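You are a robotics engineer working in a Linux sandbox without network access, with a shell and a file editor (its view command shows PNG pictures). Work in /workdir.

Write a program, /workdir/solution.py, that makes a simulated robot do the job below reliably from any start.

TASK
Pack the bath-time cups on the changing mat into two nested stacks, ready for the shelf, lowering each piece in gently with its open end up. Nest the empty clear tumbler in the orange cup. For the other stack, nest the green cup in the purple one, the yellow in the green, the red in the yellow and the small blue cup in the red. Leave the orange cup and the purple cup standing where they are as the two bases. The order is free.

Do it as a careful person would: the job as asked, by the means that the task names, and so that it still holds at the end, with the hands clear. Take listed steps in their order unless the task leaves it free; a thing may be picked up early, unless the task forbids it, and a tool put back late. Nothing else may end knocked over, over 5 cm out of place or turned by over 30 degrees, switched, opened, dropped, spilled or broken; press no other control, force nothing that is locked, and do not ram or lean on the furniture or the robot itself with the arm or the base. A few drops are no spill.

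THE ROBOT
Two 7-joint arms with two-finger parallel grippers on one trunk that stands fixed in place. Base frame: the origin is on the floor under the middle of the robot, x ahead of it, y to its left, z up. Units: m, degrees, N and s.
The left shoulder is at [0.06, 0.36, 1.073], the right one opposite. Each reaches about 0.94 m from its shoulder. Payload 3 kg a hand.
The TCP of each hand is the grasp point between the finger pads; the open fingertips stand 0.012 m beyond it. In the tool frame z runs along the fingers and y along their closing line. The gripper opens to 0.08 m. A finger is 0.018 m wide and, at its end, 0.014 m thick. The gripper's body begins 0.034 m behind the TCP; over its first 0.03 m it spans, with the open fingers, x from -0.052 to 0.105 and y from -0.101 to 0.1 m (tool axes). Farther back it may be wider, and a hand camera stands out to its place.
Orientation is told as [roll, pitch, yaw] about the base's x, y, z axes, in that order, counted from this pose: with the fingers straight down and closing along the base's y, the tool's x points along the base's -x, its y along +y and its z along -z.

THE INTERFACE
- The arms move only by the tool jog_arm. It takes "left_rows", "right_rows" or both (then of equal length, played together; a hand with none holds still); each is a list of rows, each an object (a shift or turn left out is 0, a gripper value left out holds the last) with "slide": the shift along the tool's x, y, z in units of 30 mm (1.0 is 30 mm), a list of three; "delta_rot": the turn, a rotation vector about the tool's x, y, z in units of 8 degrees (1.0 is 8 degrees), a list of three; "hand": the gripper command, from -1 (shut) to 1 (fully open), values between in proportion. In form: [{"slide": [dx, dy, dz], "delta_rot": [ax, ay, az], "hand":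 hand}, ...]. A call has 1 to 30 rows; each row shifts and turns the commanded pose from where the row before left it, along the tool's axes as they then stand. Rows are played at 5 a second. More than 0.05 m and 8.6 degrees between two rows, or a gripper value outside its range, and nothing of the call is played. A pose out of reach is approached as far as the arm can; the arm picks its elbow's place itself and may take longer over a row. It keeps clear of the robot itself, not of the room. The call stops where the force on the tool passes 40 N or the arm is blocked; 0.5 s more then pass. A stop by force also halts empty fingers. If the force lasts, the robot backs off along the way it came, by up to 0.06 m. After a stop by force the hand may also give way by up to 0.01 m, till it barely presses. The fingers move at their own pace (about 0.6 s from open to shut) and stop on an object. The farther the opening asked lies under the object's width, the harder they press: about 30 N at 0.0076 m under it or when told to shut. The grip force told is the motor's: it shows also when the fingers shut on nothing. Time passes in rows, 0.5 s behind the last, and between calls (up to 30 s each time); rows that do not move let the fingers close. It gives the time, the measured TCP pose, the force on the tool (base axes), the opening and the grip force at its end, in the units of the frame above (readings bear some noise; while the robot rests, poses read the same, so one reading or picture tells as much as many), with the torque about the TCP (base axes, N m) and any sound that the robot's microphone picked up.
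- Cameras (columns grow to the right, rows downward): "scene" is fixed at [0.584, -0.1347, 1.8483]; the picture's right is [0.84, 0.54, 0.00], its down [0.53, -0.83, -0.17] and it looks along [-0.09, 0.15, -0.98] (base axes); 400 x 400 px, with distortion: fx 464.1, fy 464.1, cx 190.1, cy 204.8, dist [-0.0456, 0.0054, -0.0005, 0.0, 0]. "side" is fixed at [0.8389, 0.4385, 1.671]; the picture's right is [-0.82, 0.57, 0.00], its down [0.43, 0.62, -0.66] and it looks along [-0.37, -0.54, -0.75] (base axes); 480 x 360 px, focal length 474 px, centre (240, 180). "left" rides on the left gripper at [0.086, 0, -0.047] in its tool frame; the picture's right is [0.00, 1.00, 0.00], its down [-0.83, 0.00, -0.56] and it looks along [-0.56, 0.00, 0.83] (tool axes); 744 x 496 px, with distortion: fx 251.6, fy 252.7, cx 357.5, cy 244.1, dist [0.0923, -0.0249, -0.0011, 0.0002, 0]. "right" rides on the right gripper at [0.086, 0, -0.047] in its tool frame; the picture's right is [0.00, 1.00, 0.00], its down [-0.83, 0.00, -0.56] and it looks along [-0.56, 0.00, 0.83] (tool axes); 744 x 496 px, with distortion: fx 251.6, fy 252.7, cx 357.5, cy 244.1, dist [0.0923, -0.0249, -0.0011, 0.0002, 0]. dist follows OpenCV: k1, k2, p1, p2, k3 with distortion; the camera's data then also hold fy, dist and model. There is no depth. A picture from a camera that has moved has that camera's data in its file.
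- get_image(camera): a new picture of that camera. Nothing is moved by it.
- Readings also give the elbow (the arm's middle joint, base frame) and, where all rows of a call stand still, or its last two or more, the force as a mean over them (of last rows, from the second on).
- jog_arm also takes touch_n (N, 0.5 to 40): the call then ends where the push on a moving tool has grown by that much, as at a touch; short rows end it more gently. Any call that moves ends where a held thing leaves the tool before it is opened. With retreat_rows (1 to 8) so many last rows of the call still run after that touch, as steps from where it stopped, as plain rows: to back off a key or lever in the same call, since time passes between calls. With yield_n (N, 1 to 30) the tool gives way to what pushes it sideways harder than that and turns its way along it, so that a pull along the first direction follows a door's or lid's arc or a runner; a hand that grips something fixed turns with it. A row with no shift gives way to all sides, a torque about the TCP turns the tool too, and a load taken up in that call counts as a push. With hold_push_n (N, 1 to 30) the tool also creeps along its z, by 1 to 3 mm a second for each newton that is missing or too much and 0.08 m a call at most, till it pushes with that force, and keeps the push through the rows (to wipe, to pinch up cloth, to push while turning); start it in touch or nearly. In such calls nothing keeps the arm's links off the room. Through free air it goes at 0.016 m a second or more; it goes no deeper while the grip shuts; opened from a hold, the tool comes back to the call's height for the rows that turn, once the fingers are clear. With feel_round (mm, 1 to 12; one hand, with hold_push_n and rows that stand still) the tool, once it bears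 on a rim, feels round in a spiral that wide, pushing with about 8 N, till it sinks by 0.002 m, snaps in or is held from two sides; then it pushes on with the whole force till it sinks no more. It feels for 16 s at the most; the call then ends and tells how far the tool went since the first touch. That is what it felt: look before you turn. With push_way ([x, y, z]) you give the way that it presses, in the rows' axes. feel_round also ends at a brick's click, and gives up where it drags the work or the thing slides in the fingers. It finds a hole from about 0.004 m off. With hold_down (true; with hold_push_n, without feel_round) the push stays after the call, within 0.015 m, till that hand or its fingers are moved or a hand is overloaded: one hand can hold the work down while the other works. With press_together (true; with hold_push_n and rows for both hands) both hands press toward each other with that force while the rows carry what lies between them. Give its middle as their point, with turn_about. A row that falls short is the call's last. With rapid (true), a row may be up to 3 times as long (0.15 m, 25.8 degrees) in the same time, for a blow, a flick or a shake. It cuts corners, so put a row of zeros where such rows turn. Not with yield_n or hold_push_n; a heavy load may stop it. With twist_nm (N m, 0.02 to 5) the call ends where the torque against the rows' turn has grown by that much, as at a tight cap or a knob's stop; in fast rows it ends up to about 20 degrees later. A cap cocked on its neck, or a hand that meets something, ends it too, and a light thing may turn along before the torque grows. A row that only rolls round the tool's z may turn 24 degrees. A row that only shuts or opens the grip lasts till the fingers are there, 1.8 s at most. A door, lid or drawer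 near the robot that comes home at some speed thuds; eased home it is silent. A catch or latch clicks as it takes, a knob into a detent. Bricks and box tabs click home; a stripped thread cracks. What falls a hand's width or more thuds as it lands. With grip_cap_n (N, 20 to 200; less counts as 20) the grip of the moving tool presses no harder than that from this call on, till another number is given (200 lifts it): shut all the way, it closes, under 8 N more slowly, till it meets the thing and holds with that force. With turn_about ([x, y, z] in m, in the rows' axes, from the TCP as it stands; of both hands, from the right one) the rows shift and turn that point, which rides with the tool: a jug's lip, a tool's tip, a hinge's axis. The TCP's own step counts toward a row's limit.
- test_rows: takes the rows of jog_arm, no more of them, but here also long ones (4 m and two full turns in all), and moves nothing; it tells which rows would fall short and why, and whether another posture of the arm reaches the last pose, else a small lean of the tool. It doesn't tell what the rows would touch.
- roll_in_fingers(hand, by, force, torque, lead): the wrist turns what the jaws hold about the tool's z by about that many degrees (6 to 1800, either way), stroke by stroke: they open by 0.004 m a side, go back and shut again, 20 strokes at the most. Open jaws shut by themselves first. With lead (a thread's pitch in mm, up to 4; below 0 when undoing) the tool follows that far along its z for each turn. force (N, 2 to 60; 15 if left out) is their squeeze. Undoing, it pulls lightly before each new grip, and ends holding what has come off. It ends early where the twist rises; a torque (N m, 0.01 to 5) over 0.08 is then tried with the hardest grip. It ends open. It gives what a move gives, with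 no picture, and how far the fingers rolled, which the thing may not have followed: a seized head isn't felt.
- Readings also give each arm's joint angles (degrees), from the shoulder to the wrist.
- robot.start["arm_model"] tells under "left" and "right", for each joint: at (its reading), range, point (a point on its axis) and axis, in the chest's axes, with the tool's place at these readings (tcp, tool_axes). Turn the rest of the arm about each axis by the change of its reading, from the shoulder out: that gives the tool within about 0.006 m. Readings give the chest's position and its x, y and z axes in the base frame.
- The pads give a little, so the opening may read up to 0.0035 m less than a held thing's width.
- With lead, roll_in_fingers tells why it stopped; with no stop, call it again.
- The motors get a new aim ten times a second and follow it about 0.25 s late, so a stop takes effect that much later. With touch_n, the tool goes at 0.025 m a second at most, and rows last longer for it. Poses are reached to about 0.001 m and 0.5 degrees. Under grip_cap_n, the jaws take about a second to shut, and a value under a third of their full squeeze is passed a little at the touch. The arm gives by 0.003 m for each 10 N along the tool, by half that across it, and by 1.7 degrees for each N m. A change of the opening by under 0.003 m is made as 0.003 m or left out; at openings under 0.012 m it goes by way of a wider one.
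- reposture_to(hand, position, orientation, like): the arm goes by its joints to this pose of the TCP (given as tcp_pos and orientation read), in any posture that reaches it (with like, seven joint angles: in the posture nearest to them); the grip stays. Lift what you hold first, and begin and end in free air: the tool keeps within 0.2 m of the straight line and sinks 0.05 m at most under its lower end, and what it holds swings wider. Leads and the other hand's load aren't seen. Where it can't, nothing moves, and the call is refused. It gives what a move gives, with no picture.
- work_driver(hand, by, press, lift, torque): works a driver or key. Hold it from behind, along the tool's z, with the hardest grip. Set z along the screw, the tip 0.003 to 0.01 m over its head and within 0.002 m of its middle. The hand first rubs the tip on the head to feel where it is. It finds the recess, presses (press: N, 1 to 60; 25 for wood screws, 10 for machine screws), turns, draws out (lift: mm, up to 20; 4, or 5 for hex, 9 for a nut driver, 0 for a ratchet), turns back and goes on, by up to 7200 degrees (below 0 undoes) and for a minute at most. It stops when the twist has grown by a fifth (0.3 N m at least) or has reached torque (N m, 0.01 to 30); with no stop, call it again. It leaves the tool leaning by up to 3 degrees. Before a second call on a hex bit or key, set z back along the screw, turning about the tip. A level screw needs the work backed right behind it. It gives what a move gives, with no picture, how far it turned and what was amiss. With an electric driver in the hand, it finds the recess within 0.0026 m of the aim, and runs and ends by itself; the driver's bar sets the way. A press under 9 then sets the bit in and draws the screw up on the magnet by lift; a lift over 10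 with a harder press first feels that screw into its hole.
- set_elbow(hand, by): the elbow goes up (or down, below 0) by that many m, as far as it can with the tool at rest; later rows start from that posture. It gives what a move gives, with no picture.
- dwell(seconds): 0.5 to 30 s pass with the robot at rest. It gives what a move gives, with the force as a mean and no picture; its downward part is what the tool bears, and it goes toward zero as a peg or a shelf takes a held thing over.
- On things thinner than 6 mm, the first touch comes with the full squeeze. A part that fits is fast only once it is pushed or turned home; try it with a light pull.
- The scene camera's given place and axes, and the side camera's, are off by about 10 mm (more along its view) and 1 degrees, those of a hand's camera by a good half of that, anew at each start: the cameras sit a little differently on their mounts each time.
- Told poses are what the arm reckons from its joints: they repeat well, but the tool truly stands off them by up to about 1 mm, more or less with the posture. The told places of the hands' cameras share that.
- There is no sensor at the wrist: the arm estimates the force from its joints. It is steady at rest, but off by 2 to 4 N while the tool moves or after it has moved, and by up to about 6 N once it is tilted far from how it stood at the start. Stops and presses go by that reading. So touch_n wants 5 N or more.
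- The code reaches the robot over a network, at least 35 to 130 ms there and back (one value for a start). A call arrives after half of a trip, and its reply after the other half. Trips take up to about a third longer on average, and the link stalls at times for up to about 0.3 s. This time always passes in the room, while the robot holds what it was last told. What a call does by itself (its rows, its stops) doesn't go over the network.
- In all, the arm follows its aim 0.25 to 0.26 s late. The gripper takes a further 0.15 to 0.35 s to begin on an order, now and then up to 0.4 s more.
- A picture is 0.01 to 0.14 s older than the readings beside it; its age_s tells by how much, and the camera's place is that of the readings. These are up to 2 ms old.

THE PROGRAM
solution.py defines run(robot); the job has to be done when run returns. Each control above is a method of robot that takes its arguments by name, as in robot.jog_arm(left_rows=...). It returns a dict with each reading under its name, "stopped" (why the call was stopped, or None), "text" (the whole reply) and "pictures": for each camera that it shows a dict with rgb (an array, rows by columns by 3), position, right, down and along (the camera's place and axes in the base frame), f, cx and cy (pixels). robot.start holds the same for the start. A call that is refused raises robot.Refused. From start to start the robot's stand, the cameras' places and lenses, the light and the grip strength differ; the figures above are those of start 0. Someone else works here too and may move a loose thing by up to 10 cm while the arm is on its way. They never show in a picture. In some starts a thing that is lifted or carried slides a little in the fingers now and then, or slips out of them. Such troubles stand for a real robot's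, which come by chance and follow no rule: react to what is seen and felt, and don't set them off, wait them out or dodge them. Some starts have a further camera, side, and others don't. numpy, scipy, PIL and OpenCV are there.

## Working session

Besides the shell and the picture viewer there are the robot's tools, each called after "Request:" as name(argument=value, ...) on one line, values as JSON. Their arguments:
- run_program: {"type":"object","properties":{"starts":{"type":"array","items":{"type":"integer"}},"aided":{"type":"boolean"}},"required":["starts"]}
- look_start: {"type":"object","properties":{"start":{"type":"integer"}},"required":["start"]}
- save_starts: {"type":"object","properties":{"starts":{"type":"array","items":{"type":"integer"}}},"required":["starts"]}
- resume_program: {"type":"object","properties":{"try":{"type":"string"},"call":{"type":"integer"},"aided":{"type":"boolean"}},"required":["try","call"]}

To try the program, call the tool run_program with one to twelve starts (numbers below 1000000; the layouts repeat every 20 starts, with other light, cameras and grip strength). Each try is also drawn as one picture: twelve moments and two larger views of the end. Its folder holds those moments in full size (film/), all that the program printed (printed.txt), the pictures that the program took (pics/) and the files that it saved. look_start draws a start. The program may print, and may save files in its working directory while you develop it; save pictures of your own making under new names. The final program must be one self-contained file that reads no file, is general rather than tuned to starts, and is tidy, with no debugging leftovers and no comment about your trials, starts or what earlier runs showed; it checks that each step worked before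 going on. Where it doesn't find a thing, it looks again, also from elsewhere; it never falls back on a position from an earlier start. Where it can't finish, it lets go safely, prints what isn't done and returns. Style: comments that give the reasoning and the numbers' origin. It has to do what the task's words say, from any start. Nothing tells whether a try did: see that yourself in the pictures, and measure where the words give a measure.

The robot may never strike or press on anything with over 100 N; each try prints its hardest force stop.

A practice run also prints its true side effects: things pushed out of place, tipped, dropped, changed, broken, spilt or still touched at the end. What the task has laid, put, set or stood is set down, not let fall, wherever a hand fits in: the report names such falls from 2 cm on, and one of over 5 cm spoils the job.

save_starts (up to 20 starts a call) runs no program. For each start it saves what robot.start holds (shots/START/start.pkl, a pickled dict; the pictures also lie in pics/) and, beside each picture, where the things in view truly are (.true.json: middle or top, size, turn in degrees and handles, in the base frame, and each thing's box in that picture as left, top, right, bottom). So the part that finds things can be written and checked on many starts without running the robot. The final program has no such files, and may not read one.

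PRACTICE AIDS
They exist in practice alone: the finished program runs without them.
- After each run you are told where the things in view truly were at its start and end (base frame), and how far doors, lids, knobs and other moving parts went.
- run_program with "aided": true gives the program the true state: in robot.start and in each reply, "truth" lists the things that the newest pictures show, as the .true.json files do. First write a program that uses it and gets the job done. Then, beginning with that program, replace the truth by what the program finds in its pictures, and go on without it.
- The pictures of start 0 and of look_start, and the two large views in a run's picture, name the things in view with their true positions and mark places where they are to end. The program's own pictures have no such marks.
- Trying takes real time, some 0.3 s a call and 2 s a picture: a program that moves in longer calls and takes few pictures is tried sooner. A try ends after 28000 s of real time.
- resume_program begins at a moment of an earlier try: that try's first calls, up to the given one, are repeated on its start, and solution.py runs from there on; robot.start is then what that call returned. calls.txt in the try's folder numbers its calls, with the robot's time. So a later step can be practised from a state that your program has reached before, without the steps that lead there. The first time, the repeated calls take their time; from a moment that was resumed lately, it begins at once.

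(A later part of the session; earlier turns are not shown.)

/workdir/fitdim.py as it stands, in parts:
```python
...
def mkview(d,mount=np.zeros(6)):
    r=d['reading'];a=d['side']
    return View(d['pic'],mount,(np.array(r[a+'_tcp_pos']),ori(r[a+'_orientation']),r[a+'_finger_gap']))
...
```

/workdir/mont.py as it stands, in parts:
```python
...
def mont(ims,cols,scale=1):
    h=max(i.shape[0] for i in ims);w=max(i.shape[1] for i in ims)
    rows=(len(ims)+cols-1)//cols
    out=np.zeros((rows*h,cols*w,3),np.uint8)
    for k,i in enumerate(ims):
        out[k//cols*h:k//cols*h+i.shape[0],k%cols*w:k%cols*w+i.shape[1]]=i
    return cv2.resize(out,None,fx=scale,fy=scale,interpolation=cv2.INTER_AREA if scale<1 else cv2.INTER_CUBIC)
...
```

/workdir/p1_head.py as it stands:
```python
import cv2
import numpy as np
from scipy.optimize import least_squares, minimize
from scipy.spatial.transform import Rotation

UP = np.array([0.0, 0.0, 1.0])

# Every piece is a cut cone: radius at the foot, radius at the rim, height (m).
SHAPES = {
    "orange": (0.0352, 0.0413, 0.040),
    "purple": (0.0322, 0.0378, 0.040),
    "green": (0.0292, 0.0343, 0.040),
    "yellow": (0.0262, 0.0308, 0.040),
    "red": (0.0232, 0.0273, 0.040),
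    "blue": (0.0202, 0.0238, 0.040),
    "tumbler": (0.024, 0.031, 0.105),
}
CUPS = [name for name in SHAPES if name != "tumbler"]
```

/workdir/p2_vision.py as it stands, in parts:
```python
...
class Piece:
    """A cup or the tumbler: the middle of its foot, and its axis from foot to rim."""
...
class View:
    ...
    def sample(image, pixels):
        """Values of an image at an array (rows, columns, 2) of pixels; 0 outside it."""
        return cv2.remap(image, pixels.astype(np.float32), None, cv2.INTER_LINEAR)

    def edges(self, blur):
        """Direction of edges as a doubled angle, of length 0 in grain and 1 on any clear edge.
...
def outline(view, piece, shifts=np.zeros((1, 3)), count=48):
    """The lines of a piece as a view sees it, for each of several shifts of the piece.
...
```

```bash
cd /workdir && cat aided1.py && cat ds.py mont.py fitdim.py fitpad.py
```

```text
import pickle
import numpy as np
from scipy.spatial import ConvexHull
from scipy.spatial.transform import Rotation as Rot
TEST=False
UP=np.array([0,0,1.]); R0=np.diag([-1.,1,-1])
def ori(rpy): return Rot.from_euler('xyz',rpy,degrees=True).as_matrix()@R0
def tool_axes(heading,tilt): return ori([0,-tilt,heading])
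WIDTH={'orange':.083,'purple':.076,'green':.069,'yellow':.062,'red':.055,'blue':.048,'tumbler':.064}
HEIGHT={n:.04 for n in WIDTH}; HEIGHT['tumbler']=.105
JOBS=[('tumbler','orange'),('green','purple'),('yellow','green'),('red','yellow'),('blue','red')]
def box(x,y,z,step=0.01):
    ax=[np.linspace(a,b,int(np.ceil((b-a)/step))+1) for a,b in (x,y,z)]
    g=np.stack(np.meshgrid(*ax,indexing='ij'),-1); m=np.ones(g.shape[:3],bool); m[1:-1,1:-1,1:-1]=False
    return g[m]
BODY=np.vstack([box((-.028,.028),(-.102,.102),(-.094,-.034),.015),box((-.053,-.028),(-.018,.018),(-.08,-.034),.012),box((.075,.105),(-.016,.016),(-.075,-.04),.012),box((.03,.075),(-.008,.008),(-.09,-.06),.016),box((-.05,.05),(-.05,.05),(-.26,-.1),.035)])
def fingers(gap):
    return np.array([[x,s*(gap/2+t*(.014+(.012-z)*.26)),z] for x in(-.01,0,.01) for s in(-1,1) for t in(0,.5,1) for z in(.012,0,-.012,-.024,-.034)])
def wrap(a): return (a+180)%360-180
class Arm:
    def __init__(s,job,side):
        s.job=job;s.side=side;s.robot=job.robot
        st=s.robot.start; m=st['arm_model'][side]
        s.shoulder=np.array(st['chest position'])+np.array(m['point'][1]); s.sign=1 if side=='right' else -1
    def read(s,k): return s.job.reading[s.side+'_'+k]
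    def pose(s): return np.array(s.read('tcp_pos')),ori(s.read('orientation'))
    def heading_now(s):
        p,R=s.pose(); return s.unwound(p,np.degrees(np.arctan2(-R[0,1],R[1,1])))
    def azimuth(s,p): d=p-s.shoulder; return np.degrees(np.arctan2(d[1],d[0]))
    def unwound(s,p,h):
        a=s.azimuth(p); return a+wrap(h-a)
    def strain(s,p,h,t):
        R=tool_axes(h,t); z=R[:,2]; f=p-0.207*z-s.shoulder
        a=f@z; b=np.sqrt(f@f-a*a); d=np.hypot(a,b-0.088)
        roll=s.sign*(s.unwound(p,h)-s.azimuth(p))
        return max((d-0.685)/0.025,(0.27-d)/0.035,(abs(roll)-85)/22,0)
    def rows(s,way,step=0.04,gap=None,long=False):
        p,R=s.pose(); h=s.heading_now(); t=np.degrees(np.arcsin(R[2,0]))*-1
        rows=[]
        for q,h2,t2 in way:
            h2=s.unwound(q,h2); turn=np.hypot(h2-h,t2-t)
            n=int(max(1,np.ceil(np.linalg.norm(q-p)/(0.15 if long else step)),np.ceil(turn/(40 if long else 7.5))))
            for i in range(1,n+1):
                Rn=tool_axes(h+(h2-h)*i/n,t+(t2-t)*i/n)
                row={'slide':(R.T@(q-p)/n/0.03).tolist(),'delta_rot':(Rot.from_matrix(R.T@Rn).as_rotvec(degrees=True)/8).tolist()}
                if gap is not None: row['hand']=gap/0.04-1
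                rows.append(row); R=Rn
            p,h,t=q,h2,t2
        return rows
    def can(s,way):
        r=s.robot.test_rows(**{s.side+'_rows':s.rows(way,long=True)})
        ok='every row is in reach' in r['text']
        if not ok: s.job.log('   test:',r['text'])
        return ok
    def play(s,rows,**kw):
        for i in range(0,len(rows),30):
            s.job.reading=s.robot.jog_arm(**{s.side+'_rows':rows[i:i+30]},**kw)
            r=s.job.reading
            s.job.log('  jog',r['t'],s.read('tcp_pos'),s.read('orientation'),'gap',s.read('finger_gap'),s.read('grip_force'),'F',s.read('force'),'q',s.read('joint angles'),r['stopped'],[l for l in r['text'].split('\n') if not l.startswith(('left_','right_','t:','chest','left joints','right joints','stopped'))])
            if r['stopped']: return r['stopped']
    def go(s,way,step=0.04,gap=None,**kw): return s.play(s.rows(way,step,gap),**kw)
    def grip(s,gap,**kw): s.play([{'hand':gap/0.04-1}],**kw)
class Job:
    def __init__(s,robot):
        s.robot=robot;s.reading=robot.start;s.f=open('log.txt','w');s.data=[]
        s.arms={k:Arm(s,k) for k in('left','right')};s.th={};s.tilt={}
        s.take(robot.start)
        s.mat=min(p[2] for p in s.th.values()); s.hull=ConvexHull([p[:2] for p in s.th.values()]).equations
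    def log(s,*a): print(*a,file=s.f,flush=True)
    def take(s,r):
        for t in r['truth']:
            if t['name'] in('stacking cup','toothbrush glass'):
                n=min(WIDTH,key=lambda n:abs(WIDTH[n]-t['size'][0])+abs(HEIGHT[n]-t['size'][2]))
                p=np.array(t['centre'])-UP*HEIGHT[n]/2
                if n in s.th and (np.linalg.norm(p-s.th[n])>0.0015 or t['tilt']>2): s.log('     truth',n,p.round(3),'tilt',t['tilt'],'yaw',t['yaw'],'rel tcp',(np.array(t['centre'])+UP*HEIGHT[n]/2-s.arm.pose()[0]).round(4))
                s.th[n]=p;s.tilt[n]=t['tilt']
    def look(s,tag):
        r=s.robot.get_image(camera=s.arm.side); s.log(' look',tag); s.take(r)
        s.data.append(dict(tag=tag,side=s.arm.side,pic=r['pictures'][s.arm.side],truth=r['truth'],reading={k:v for k,v in s.reading.items() if k not in('pictures','truth','arm_model')}))
    def clearance(s,pts,skip=()):
        out=np.maximum(0,(pts[:,:2]@s.hull[:,:2].T+s.hull[:,2]).max(1)-0.05)
        c=min(max(0.005,(pts[:,2]-s.mat-np.minimum(out*0.7,0.07)).min()),pts[:,2].min()-s.mat)
        for n,p in s.th.items():
            if n in skip: continue
            dr=np.linalg.norm(pts[:,:2]-p[:2],axis=1)-WIDTH[n]/2; dz=pts[:,2]-p[2]-HEIGHT[n]
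            c=min(c,np.where((dr>0)&(dz>0),np.hypot(dr,dz),np.maximum(dr,dz)).min())
        return c
    def plan(s,arm,n,into):
        w=WIDTH[n];gap=min(0.08,w+0.016);F=fingers(gap);plans=[]
        seat=s.th[into]+UP*0.01
        stack=[m for m in s.th if np.linalg.norm(s.th[m][:2]-seat[:2])<0.01]
        rise=s.th[into][2]+HEIGHT[into]+0.018
        for t in range(-55,56,5):
            depth=0.002 if n!='tumbler' else float(np.clip((0.026-w/2*abs(np.sin(np.radians(t))))/np.cos(np.radians(t)),0.002,0.02))
            off=UP*(HEIGHT[n]-depth)
            ends=[]
            for p,skip in((s.th[n],[n]),(seat,[n]+stack)):
                row=[]
                for h in range(-180,180,10):
                    q=p+off; st=max(arm.strain(q,h,t),arm.strain(np.r_[p[:2],rise]+off,h,t))
                    if st>1: row.append(np.inf);continue
                    R=tool_axes(h,t)
                    c=min(s.clearance(BODY@R.T+q,[n]),s.clearance(F@R.T+q,skip))
                    row.append(np.inf if c<0.003 else st**2+2*max(0,1-c/0.02)**2+abs(arm.unwound(q,h)-arm.azimuth(q))/400)
                ends.append(np.array(row))
            H=np.arange(-180,180,10)
            for i,h in enumerate(H):
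                cs=ends[0][i]+ends[1]+(t/(25 if n!='tumbler' else 45))**2+abs(wrap(H-h)-(20 if TEST and n in('green','red') else 0))/(10 if TEST else 150); j=cs.argmin()
                if np.isfinite(cs[j]): plans.append((cs[j],h,H[j],t,off,gap,rise))
        return sorted(plans,key=lambda p:p[0])
    def survey(s):
        a=s.arm;c=np.mean(list(s.th.values()),0);az=a.azimuth(c)
        for dh,t,dist in((-50,-10,0.27),(0,10,0.3),(60,-15,0.27),(10,-25,0.3)):
            for back in np.arange(0,0.2,0.02):
              for sg in(1,-1):
                R=tool_axes(az+dh,t); cam=c-R@np.array([-.56,0,.83])*dist
                p=cam-R@np.array([.086,0,-.047])-sg*back*np.array([np.cos(np.radians(az)),np.sin(np.radians(az)),0]); p[2]=max(p[2],s.mat+0.17)
                if a.strain(p,az+dh,t)<0.3: break
              else: continue
              break
            if a.can([(p,az+dh,t)]):
                a.go([(p,az+dh,t)],gap=0.08); s.look('survey')
    def run(s):
        cost={k:sum(min([p[0] for p in s.plan(a,n,'purple' if i else 'orange')]+[20]) for i,(n,_) in enumerate(JOBS[:3])) for k,a in s.arms.items()}
        s.log(cost)
        a=s.arm=s.arms[min(cost,key=cost.get)]; o=s.arms['left' if a.side=='right' else 'right']
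        o.go([(o.shoulder+[0.36,-o.sign*0.05,0.2],0,0)])
        s.survey()
        for n,into in JOBS:
            for k in range(5):
                if s.move(n,into): break
            else: print('failed',n); break
        pickle.dump(s.data,open('data.pkl','wb'))
    def move(s,n,into):
        a=s.arm; s.log('== move',n,into)
        if s.tilt[n]>10: return False
        for c,h,h2,t,off,gap,rise in s.plan(a,n,into)[:12]:
            p=s.th[n].copy();q=s.th[into].copy();cur=a.pose()[0]
            hover=p+off+UP*0.06
            top=max(cur[2],hover[2],s.mat+0.13)
            way=[(np.r_[cur[:2],top],a.heading_now(),-np.degrees(np.arcsin(a.pose()[1][2,0]))),(np.r_[hover[:2],top],h,t),(hover,h,t)]
            if a.can(way+[(p+off,h,t),(np.r_[p[:2],rise]+off,h,t),(np.r_[q[:2],rise]+off,h2,t),(q+off,h2,t)]): break
        else: s.log('no plan'); return False
        s.log('plan',c,h,h2,t,off,gap,rise)
        a.go(way,gap=gap); s.look('hover '+n)
        if np.linalg.norm(s.th[n]-p)>0.004: print('moved',n,'before hover'); return False
        if a.go([(p+off,h,t)],step=0.01,touch_n=7): 
            print('touch on the way down',n); s.look('touched '+n); a.go([(hover,h,t)]); s.look('up'); return False
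        s.look('around '+n)
        a.grip(0,grip_cap_n=20)
        if a.read('finger_gap')<WIDTH[n]-0.012: print('missed',n); a.grip(gap); a.go([(hover,h,t)]); s.look('up'); return False
        def chk(w):
            d=s.th[n]+off-a.pose()[0]
            if abs(d).max()>0.0022 or s.tilt[n]>2: print(n,w,d.round(3),s.tilt[n])
        def lost(where,st):
            print('LOST',n,where,st); s.look('lost '+n); s.robot.dwell(seconds=1); a.go([(a.pose()[0]+UP*0.06,h,t)],gap=0.08); s.look('lost2 '+n); print('   now',s.th[n],s.tilt[n]); return False
        st=a.go([(np.r_[p[:2],rise]+off,h,t)],step=0.015)
        if st: return lost('lift',st)
        s.look('lifted '+n); chk('lifted')
        q=s.th[into].copy(); h=h2
        st=a.go([(np.r_[q[:2],rise]+off,h,t)],step=0.02)
        if st: return lost('carry',st)
        s.look('over '+n); chk('over')
        if np.linalg.norm(s.th[into]-q)>0.004: print('target moved',into)
        q=s.th[into]+off-(s.th[n]+off-a.pose()[0])*[1,1,0]
        a.go([(np.r_[q[:2],rise+off[2]],h,t)])
        st=a.go([(q,h,t)],step=0.004,touch_n=5)
        s.look('seated '+n); z=s.th[n][2]
        a.grip(gap); a.go([(a.pose()[0]+UP*0.07,h,t)],step=0.02); s.look('after '+n)
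        (print if TEST else s.log)(n,'h',h,'t',t,'seat',(s.th[n]-s.th[into]).round(3),s.tilt[n],'fell',round(z-s.th[n][2],3))
        return np.linalg.norm((s.th[n]-s.th[into])[:2])<0.012
def run(robot):
    Job(robot).run()
import pickle,glob,json,numpy as np,cv2
WIDTH={'orange':.083,'purple':.076,'green':.069,'yellow':.062,'red':.055,'blue':.048,'tumbler':.064}
HEIGHT={n:.04 for n in WIDTH}; HEIGHT['tumbler']=.105
def tru(L):
    th={}
    for t in L:
        if t['name'] in('stacking cup','toothbrush glass'):
            n=min(WIDTH,key=lambda n:abs(WIDTH[n]-t['size'][0])+abs(HEIGHT[n]-t['size'][2]))
            th[n]=np.array(t['centre'])-[0,0,HEIGHT[n]/2]
        if t['name']=='changing mat': th['mat']=np.array(t['centre'][:2]+[t['yaw']])
    return th
def start(i):
    s=pickle.load(open(f'shots/{i}/start.pkl','rb')); th={}
    for f in glob.glob(f'shots/{i}/pics/*.true.json'): th.update(tru(json.load(open(f))['things']))
    if 'mat' not in th: th['mat']=np.array([0.898,-0.007,-87])
    return s,th
def proj(pic,P):
    q=(np.asarray(P)-pic['position'])@np.array([pic['right'],pic['down'],pic['along']]).T
    x,y=q[...,0]/q[...,2],q[...,1]/q[...,2]
    k1,k2,p1,p2,k3=pic.get('dist',np.zeros(5)); r=x*x+y*y; g=1+k1*r+k2*r*r
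    return np.stack([pic['f']*(x*g+2*p1*x*y+p2*(r+2*x*x))+pic['cx'],pic.get('fy',pic['f'])*(y*g+p1*(r+2*y*y)+2*p2*x*y)+pic['cy']],-1)
import pickle,sys,cv2,numpy as np
def mont(ims,cols,scale=1):
    h=max(i.shape[0] for i in ims);w=max(i.shape[1] for i in ims)
    rows=(len(ims)+cols-1)//cols
    out=np.zeros((rows*h,cols*w,3),np.uint8)
    for k,i in enumerate(ims):
        out[k//cols*h:k//cols*h+i.shape[0],k%cols*w:k%cols*w+i.shape[1]]=i
    return cv2.resize(out,None,fx=scale,fy=scale,interpolation=cv2.INTER_AREA if scale<1 else cv2.INTER_CUBIC)
if __name__=='__main__':
    S=[pickle.load(open(f'shots/{i}/start.pkl','rb')) for i in range(20)]
    cv2.imwrite('view/scene_all.png',mont([s['pictures']['scene']['rgb'][...,::-1] for s in S],5,0.9))
    cv2.imwrite('view/hands.png',mont([S[i]['pictures'][c]['rgb'][...,::-1] for i in (1,2,11) for c in ('left','right')],2,1))
exec(open('p1_head.py').read()+open('p2_vision.py').read())
import pickle,glob,ds,time
def ori(rpy): return Rotation.from_euler('xyz',rpy,degrees=True).as_matrix()@np.diag([-1.,1,-1])
def mkview(d,mount=np.zeros(6)):
    r=d['reading'];a=d['side']
    return View(d['pic'],mount,(np.array(r[a+'_tcp_pos']),ori(r[a+'_orientation']),r[a+'_finger_gap']))
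if __name__=='__main__':
  res=[];mounts={}
  for fn in sorted(glob.glob('runs/00[456]*/data.pkl')):
    L=pickle.load(open(fn,'rb'))[:5]; th={}
    for d in L: th.update(ds.tru(d['truth']))
    V=[mkview(d) for d in L]; M=[]; t0=time.time()
    for v in V:
        P={n:Piece(n,th[n]) for n in SHAPES}
        for n in CUPS:
            oth=[p for m,p in P.items() if m!=n]
            c,sh,k=fit_cup([v],P[n],oth,3)
            if k>15 and sh>0.5:
                pts,b,nr,_=match_cup(v,c,oth,3); rel=pts-c.foot
                M.append((v,n,rel,b,nr))
    def f(x):
        out=[]
        for v in V: v.set_mount(x[:6])
        for v,n,rel,b,nr in M:
            i=CUPS.index(n); s=rel[:,2:]/0.04; rad=unit(rel*[1,1,0])
            out.append(misfit(v,th[n]+rel+rad*(x[6+i]*(1-s)+x[12+i]*s)+UP*s*x[18],b,nr)+x[19])
        return np.concatenate(out+[x[18:19]/0.0002,x[19:]/0.3])
    r=least_squares(f,np.zeros(20),loss='cauchy',f_scale=0.7,x_scale=0.001)
    print(fn[5:16],len(M),'mount',(r.x[:3]*1000).round(1),np.degrees(r.x[3:6]).round(2),'mad',np.median(abs(r.fun)).round(2),'h,bias',round(r.x[18]*1000,2),r.x[19].round(2),round(time.time()-t0,1))
    res.append(r.x); mounts[fn]=r.x[:6]
  res=np.array(res)
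  for i,n in enumerate(CUPS): print(n,(SHAPES[n][0]+np.median(res[:,6+i])).round(4),(SHAPES[n][1]+np.median(res[:,12+i])).round(4),res[:,6+i].std().round(4),res[:,12+i].std().round(4))
  pickle.dump(mounts,open('mounts.pkl','wb'))
from fitdim import *
def padpts(gap,x):
    P=[];T=[];O=[]
    for s in(-1,1):
        for y in np.linspace(0.002,0.0065,6): P.append([0.009,s*(gap/2+y),0.012+x[0]]);T.append([0,1,0]);O.append([0,0,1])
        for z in np.linspace(-0.002,0.009,6): P.append([0.009,s*(gap/2+0.0085+x[1]+x[2]*z),z]);T.append([0,0,1]);O.append([0,s,0])
    return map(np.array,(P,T,O))
def padmatch(v,reach):
    p,R,gap=v.tool; P,T,O=padpts(gap,[0,0,0]); W=P@R.T+p
    px=v.project(W); n=unit(v.project(W+1e-4*T@R.T)-px)[:,::-1]*[1,-1]; n*=np.sign(((v.project(W+1e-4*O@R.T)-px)*n).sum(1))[:,None]
    dark=(v.image.max(2)<0.36).astype(np.float32); c=v.clear; v.clear=np.ones_like(c)
    b,f=find_borders(v,dark,px,n,reach); v.clear=c
    return b,n,f
out=[]
for fn in sorted(glob.glob('runs/00[456]*/data.pkl')):
    L=pickle.load(open(fn,'rb'))[:5]; th={}
    for d in L: th.update(ds.tru(d['truth']))
    V=[mkview(d,pickle.load(open('mounts.pkl','rb'))[fn]) for d in L]; M=[]
    for v in V:
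        P={n:Piece(n,th[n]) for n in SHAPES}
        for n in CUPS:
            oth=[p for m,p in P.items() if m!=n]
            c,sh,k=fit_cup([v],P[n],oth,3)
            if k>15 and sh>0.5:
                pts,b,nr,_=match_cup(v,c,oth,3); M.append((v,n,pts-c.foot,b,nr))
    PM=[padmatch(v,10) for v in V]
    def f(x):
        o=[]
        for v in V: v.set_mount(x[:6])
        for v,n,rel,b,nr in M: o.append(misfit(v,th[n]+rel,b,nr)+x[6])
        for v,(b,n,ok) in zip(V,PM):
            p,R,gap=v.tool; P,_,_=padpts(gap,x[7:]*[1,1,50]); o.append(misfit(v,P@R.T+p,b,n)[ok])
        return np.concatenate(o)
    r=least_squares(f,np.zeros(10),loss='cauchy',f_scale=0.7,x_scale=0.001); k=sum(m[2].sum() for m in PM)
    print(fn[5:16],'mount',(r.x[:3]*1000).round(1),np.degrees(r.x[3:6]).round(2),'mad',np.median(abs(r.fun)).round(2),np.median(abs(r.fun[-k:])).round(2),k,'bias',r.x[6].round(2),(r.x[7:]*[1000,1000,50]).round(2)); out.append(r.x)
print(np.mean(out,0)[6:],np.std(out,0)[6:])
```

```bash
cd /workdir && ls runs && python3 - <<'E'
import pickle,glob,cv2
from mont import mont
fn=sorted(glob.glob('runs/00[456]*/data.pkl')); print(fn)
L=pickle.load(open(fn[0],'rb')); print([d['tag'] for d in L])
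cv2.imwrite('view/a.png',mont([d['pic']['rgb'][...,::-1] for d in L[:10]],3,0.8))
E
```

```text
002_start0
003_start0
004_start0
004_start1
004_start11
005_start11
006_start1
006_start14
006_start17
006_start2
006_start3
006_start4
006_start5
006_start7
['runs/004_start0/data.pkl', 'runs/004_start1/data.pkl', 'runs/004_start11/data.pkl', 'runs/005_start11/data.pkl', 'runs/006_start1/data.pkl', 'runs/006_start14/data.pkl', 'runs/006_start17/data.pkl', 'runs/006_start2/data.pkl', 'runs/006_start3/data.pkl', 'runs/006_start4/data.pkl', 'runs/006_start5/data.pkl', 'runs/006_start7/data.pkl']
['survey', 'survey', 'survey', 'survey', 'hover tumbler', 'around tumbler', 'lifted tumbler', 'over tumbler', 'seated tumbler', 'after tumbler', 'hover green', 'around green', 'lifted green', 'over green', 'seated green', 'after green', 'hover yellow', 'around yellow', 'lifted yellow', 'over yellow', 'seated yellow', 'after yellow', 'hover red', 'around red', 'lifted red', 'over red', 'seated red', 'after red', 'hover blue', 'around blue', 'lifted blue', 'over blue', 'seated blue', 'after blue']
```

View /workdir/view/a.png

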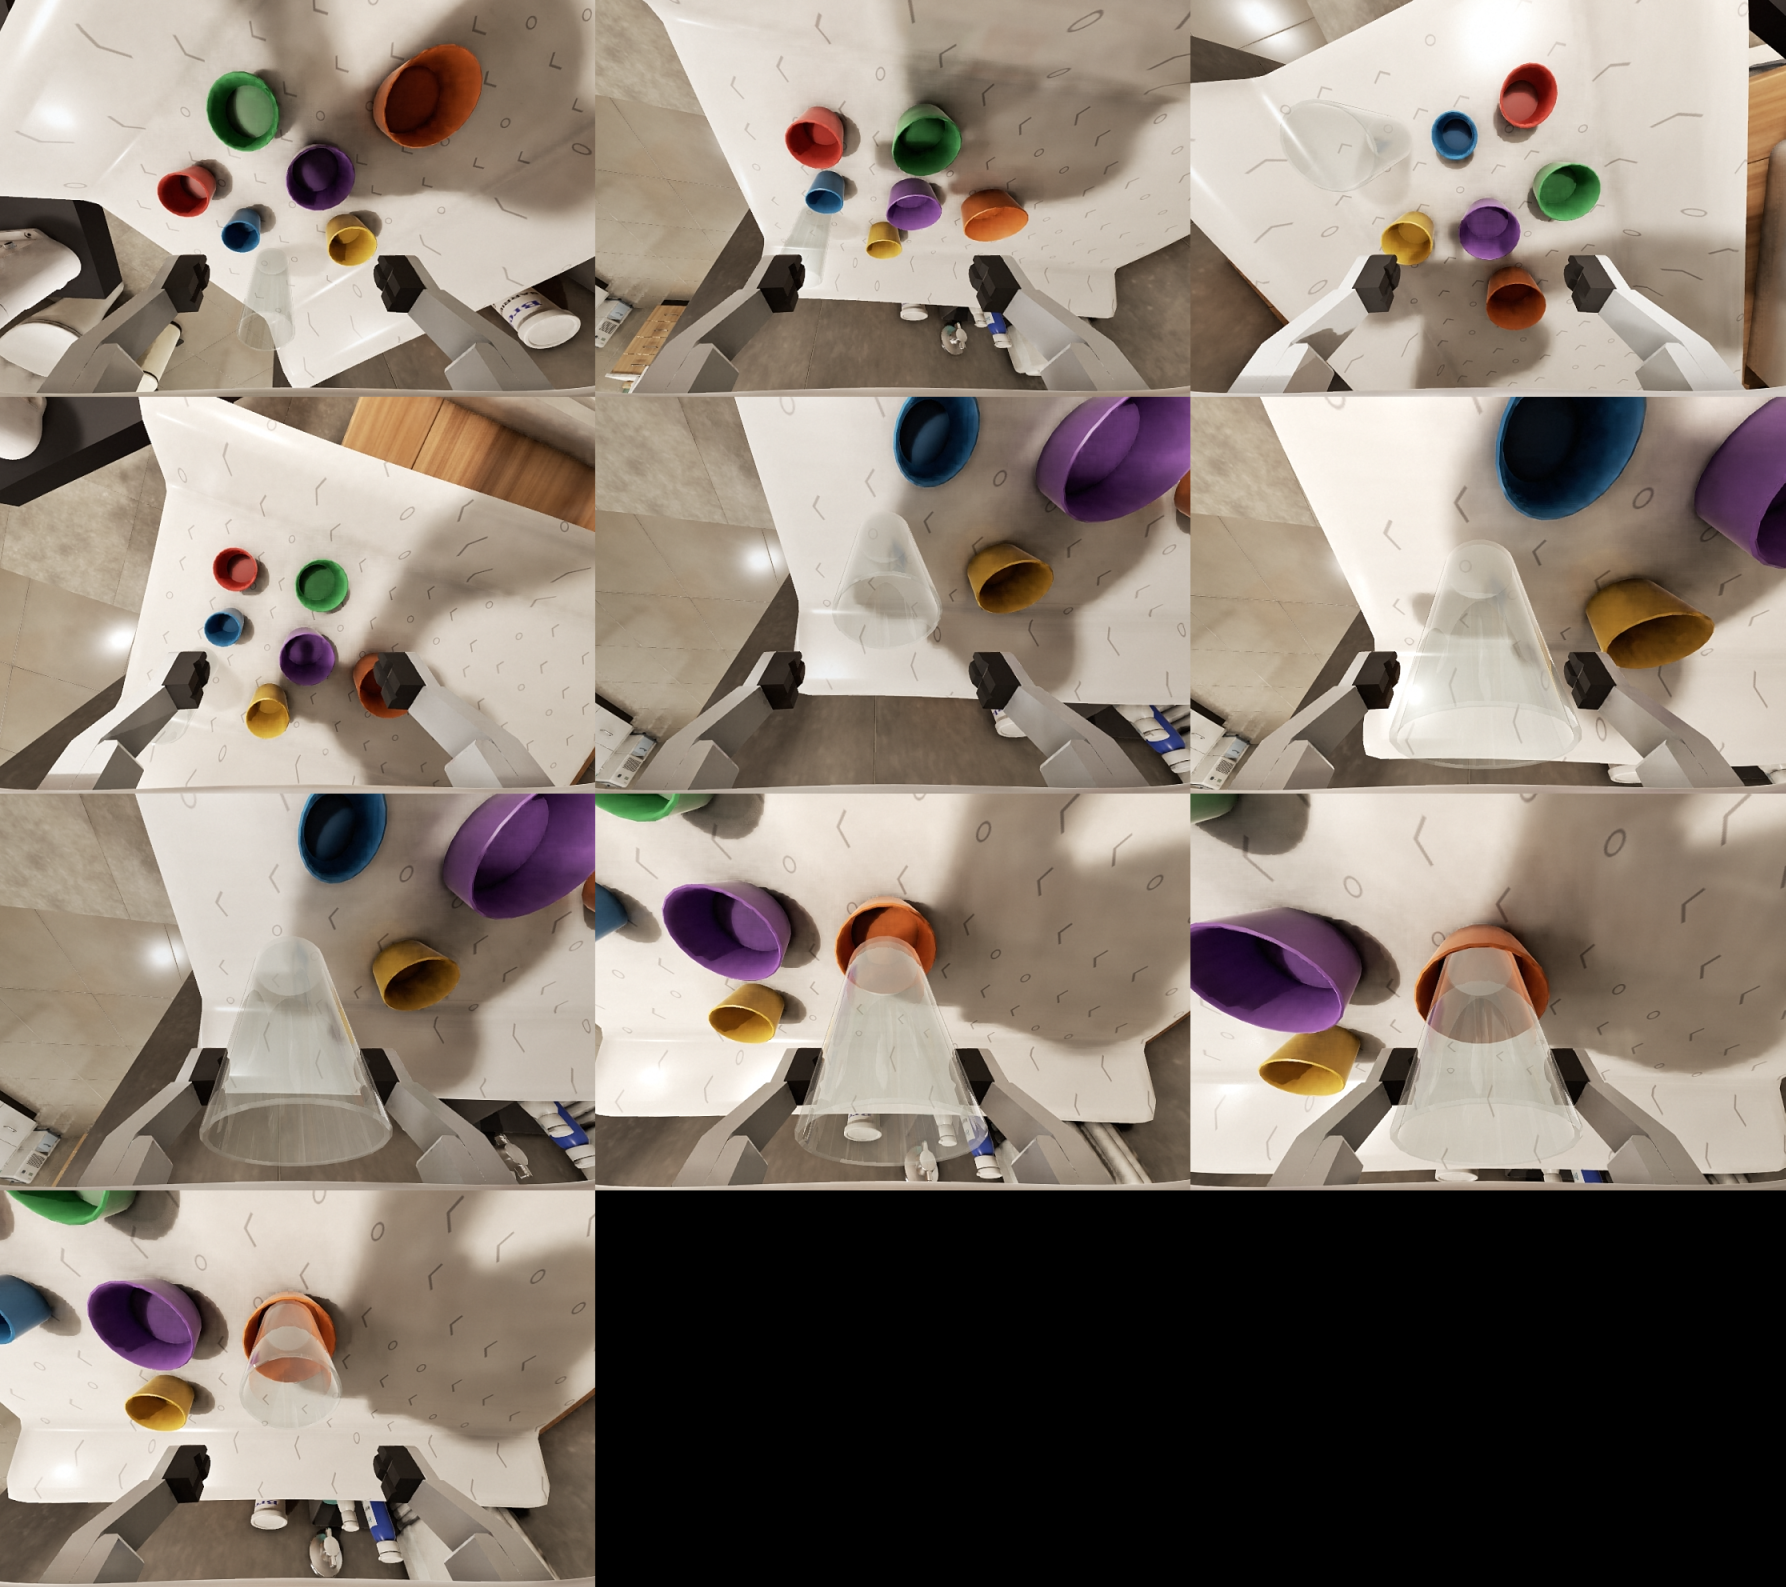

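View /workdir/view/scene_all.png

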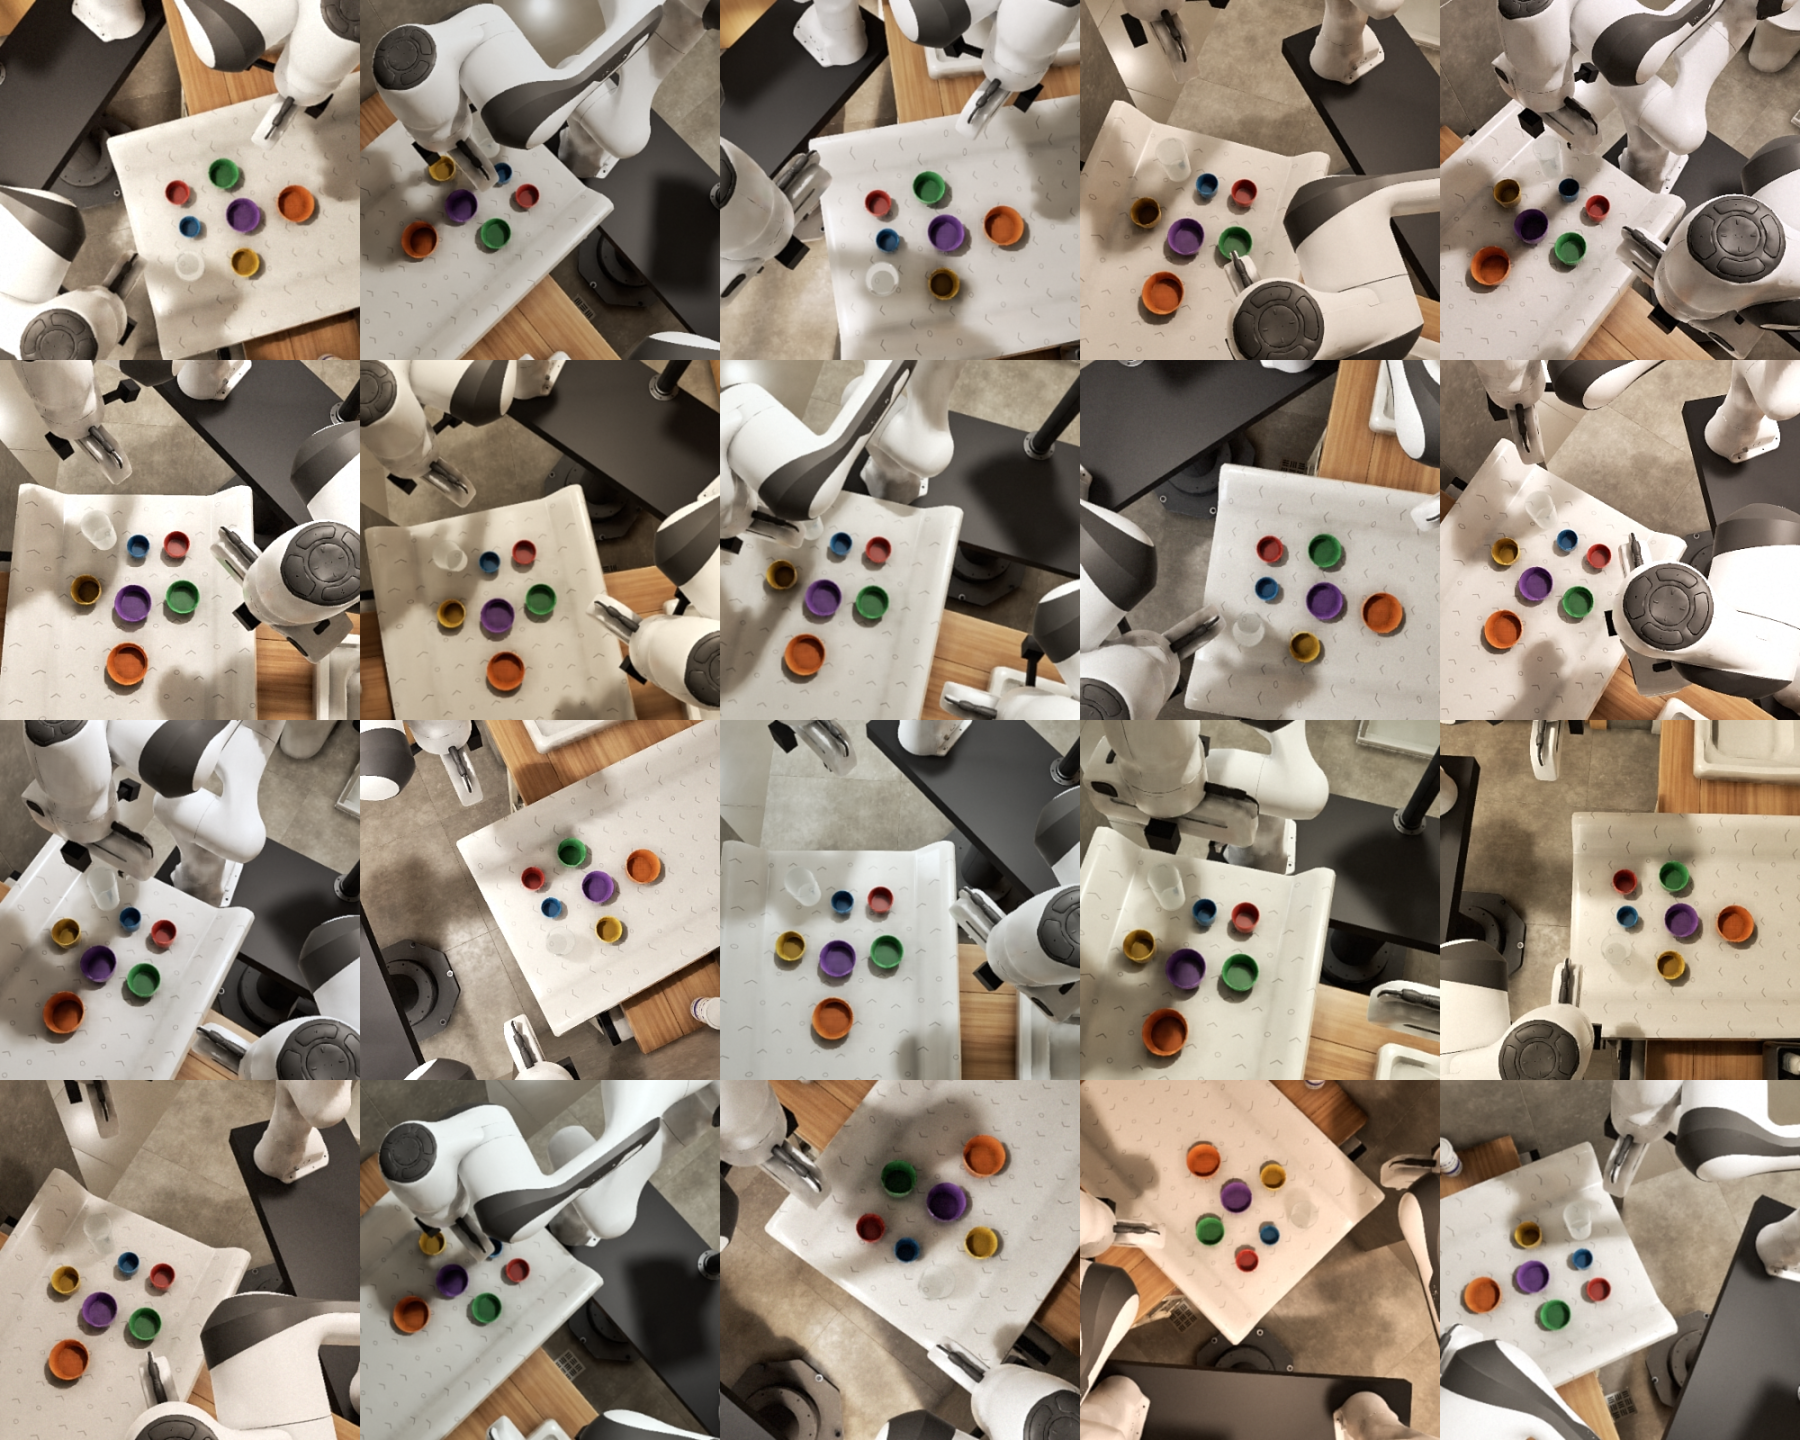

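```bash
cd /workdir && cat > t_tumb_dim.py <<'E'
from fitdim import *
mounts=pickle.load(open('mounts.pkl','rb'))
def edge_score(view,piece,shifts,blur,count=48):
    _,px,n,sh=outline(view,piece,shifts,count)
    f=view.sample(view.edges(blur),px)
    a=f[...,0]*(n[...,0]**2-n[...,1]**2)+f[...,1]*2*n[...,0]*n[...,1]
    return a*sh,sh
data=[]
for fn in sorted(mounts):
    L=pickle.load(open(fn,'rb'))[:5]; th={}
    for d in L: th.update(ds.tru(d['truth']))
    data.append(([mkview(d,mounts[fn]) for d in L],th['tumbler']))
def sc(shape,part):
    SHAPES['tumbler']=shape; s=0;k=0
    for V,t in data:
        for v in V:
            a,sh=edge_score(v,Piece('tumbler',t),np.zeros((1,3)),0.7)
            sl={'rim':slice(0,48),'foot':slice(48,72),'wall':slice(72,None)}[part]
            s+=a[0,sl].sum();k+=sh[0,sl].sum()
    return s/k
print('rim r',[(r,round(float(sc((.024,r/1000,.105),'rim')),2)) for r in np.arange(27,35,.5).tolist()])
print('rim h',[(r,round(float(sc((.024,.031,r/1000),'rim')),2)) for r in np.arange(101,109,1).tolist()])
print('foot r',[(r,round(float(sc((r/1000,.031,.105),'foot')),2)) for r in np.arange(20,31,.5).tolist()])
for rr in(30.5,31,31.5,32,32.5): print('wall',rr,[(r,round(float(sc((r/1000,rr/1000,.105),'wall')),2)) for r in np.arange(23,29,.5).tolist()])
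E
python3 t_tumb_dim.py
```

```text
rim r [(27.0, 0.2), (27.5, 0.24), (28.0, 0.3), (28.5, 0.35), (29.0, 0.4), (29.5, 0.44), (30.0, 0.47), (30.5, 0.49), (31.0, 0.5), (31.5, 0.48), (32.0, 0.42), (32.5, 0.33), (33.0, 0.23), (33.5, 0.14), (34.0, 0.09), (34.5, 0.05)]
rim h [(101, 0.35), (102, 0.41), (103, 0.45), (104, 0.5), (105, 0.5), (106, 0.43), (107, 0.35), (108, 0.28)]
foot r [(20.0, 0.19), (20.5, 0.2), (21.0, 0.22), (21.5, 0.25), (22.0, 0.28), (22.5, 0.32), (23.0, 0.35), (23.5, 0.38), (24.0, 0.4), (24.5, 0.41), (25.0, 0.41), (25.5, 0.4), (26.0, 0.37), (26.5, 0.34), (27.0, 0.3), (27.5, 0.26), (28.0, 0.21), (28.5, 0.17), (29.0, 0.14), (29.5, 0.1), (30.0, 0.07), (30.5, 0.05)]
wall 30.5 [(23.0, 0.54), (23.5, 0.55), (24.0, 0.56), (24.5, 0.58), (25.0, 0.6), (25.5, 0.6), (26.0, 0.6), (26.5, 0.6), (27.0, 0.59), (27.5, 0.57), (28.0, 0.55), (28.5, 0.52)]
wall 31 [(23.0, 0.55), (23.5, 0.57), (24.0, 0.58), (24.5, 0.6), (25.0, 0.61), (25.5, 0.61), (26.0, 0.61), (26.5, 0.6), (27.0, 0.59), (27.5, 0.57), (28.0, 0.54), (28.5, 0.5)]
wall 31.5 [(23.0, 0.57), (23.5, 0.58), (24.0, 0.6), (24.5, 0.6), (25.0, 0.61), (25.5, 0.61), (26.0, 0.61), (26.5, 0.6), (27.0, 0.58), (27.5, 0.55), (28.0, 0.52), (28.5, 0.47)]
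wall 32 [(23.0, 0.57), (23.5, 0.6), (24.0, 0.61), (24.5, 0.62), (25.0, 0.62), (25.5, 0.6), (26.0, 0.6), (26.5, 0.59), (27.0, 0.56), (27.5, 0.52), (28.0, 0.48), (28.5, 0.43)]
wall 32.5 [(23.0, 0.58), (23.5, 0.59), (24.0, 0.6), (24.5, 0.61), (25.0, 0.61), (25.5, 0.6), (26.0, 0.57), (26.5, 0.55), (27.0, 0.52), (27.5, 0.48), (28.0, 0.42), (28.5, 0.36)]
```

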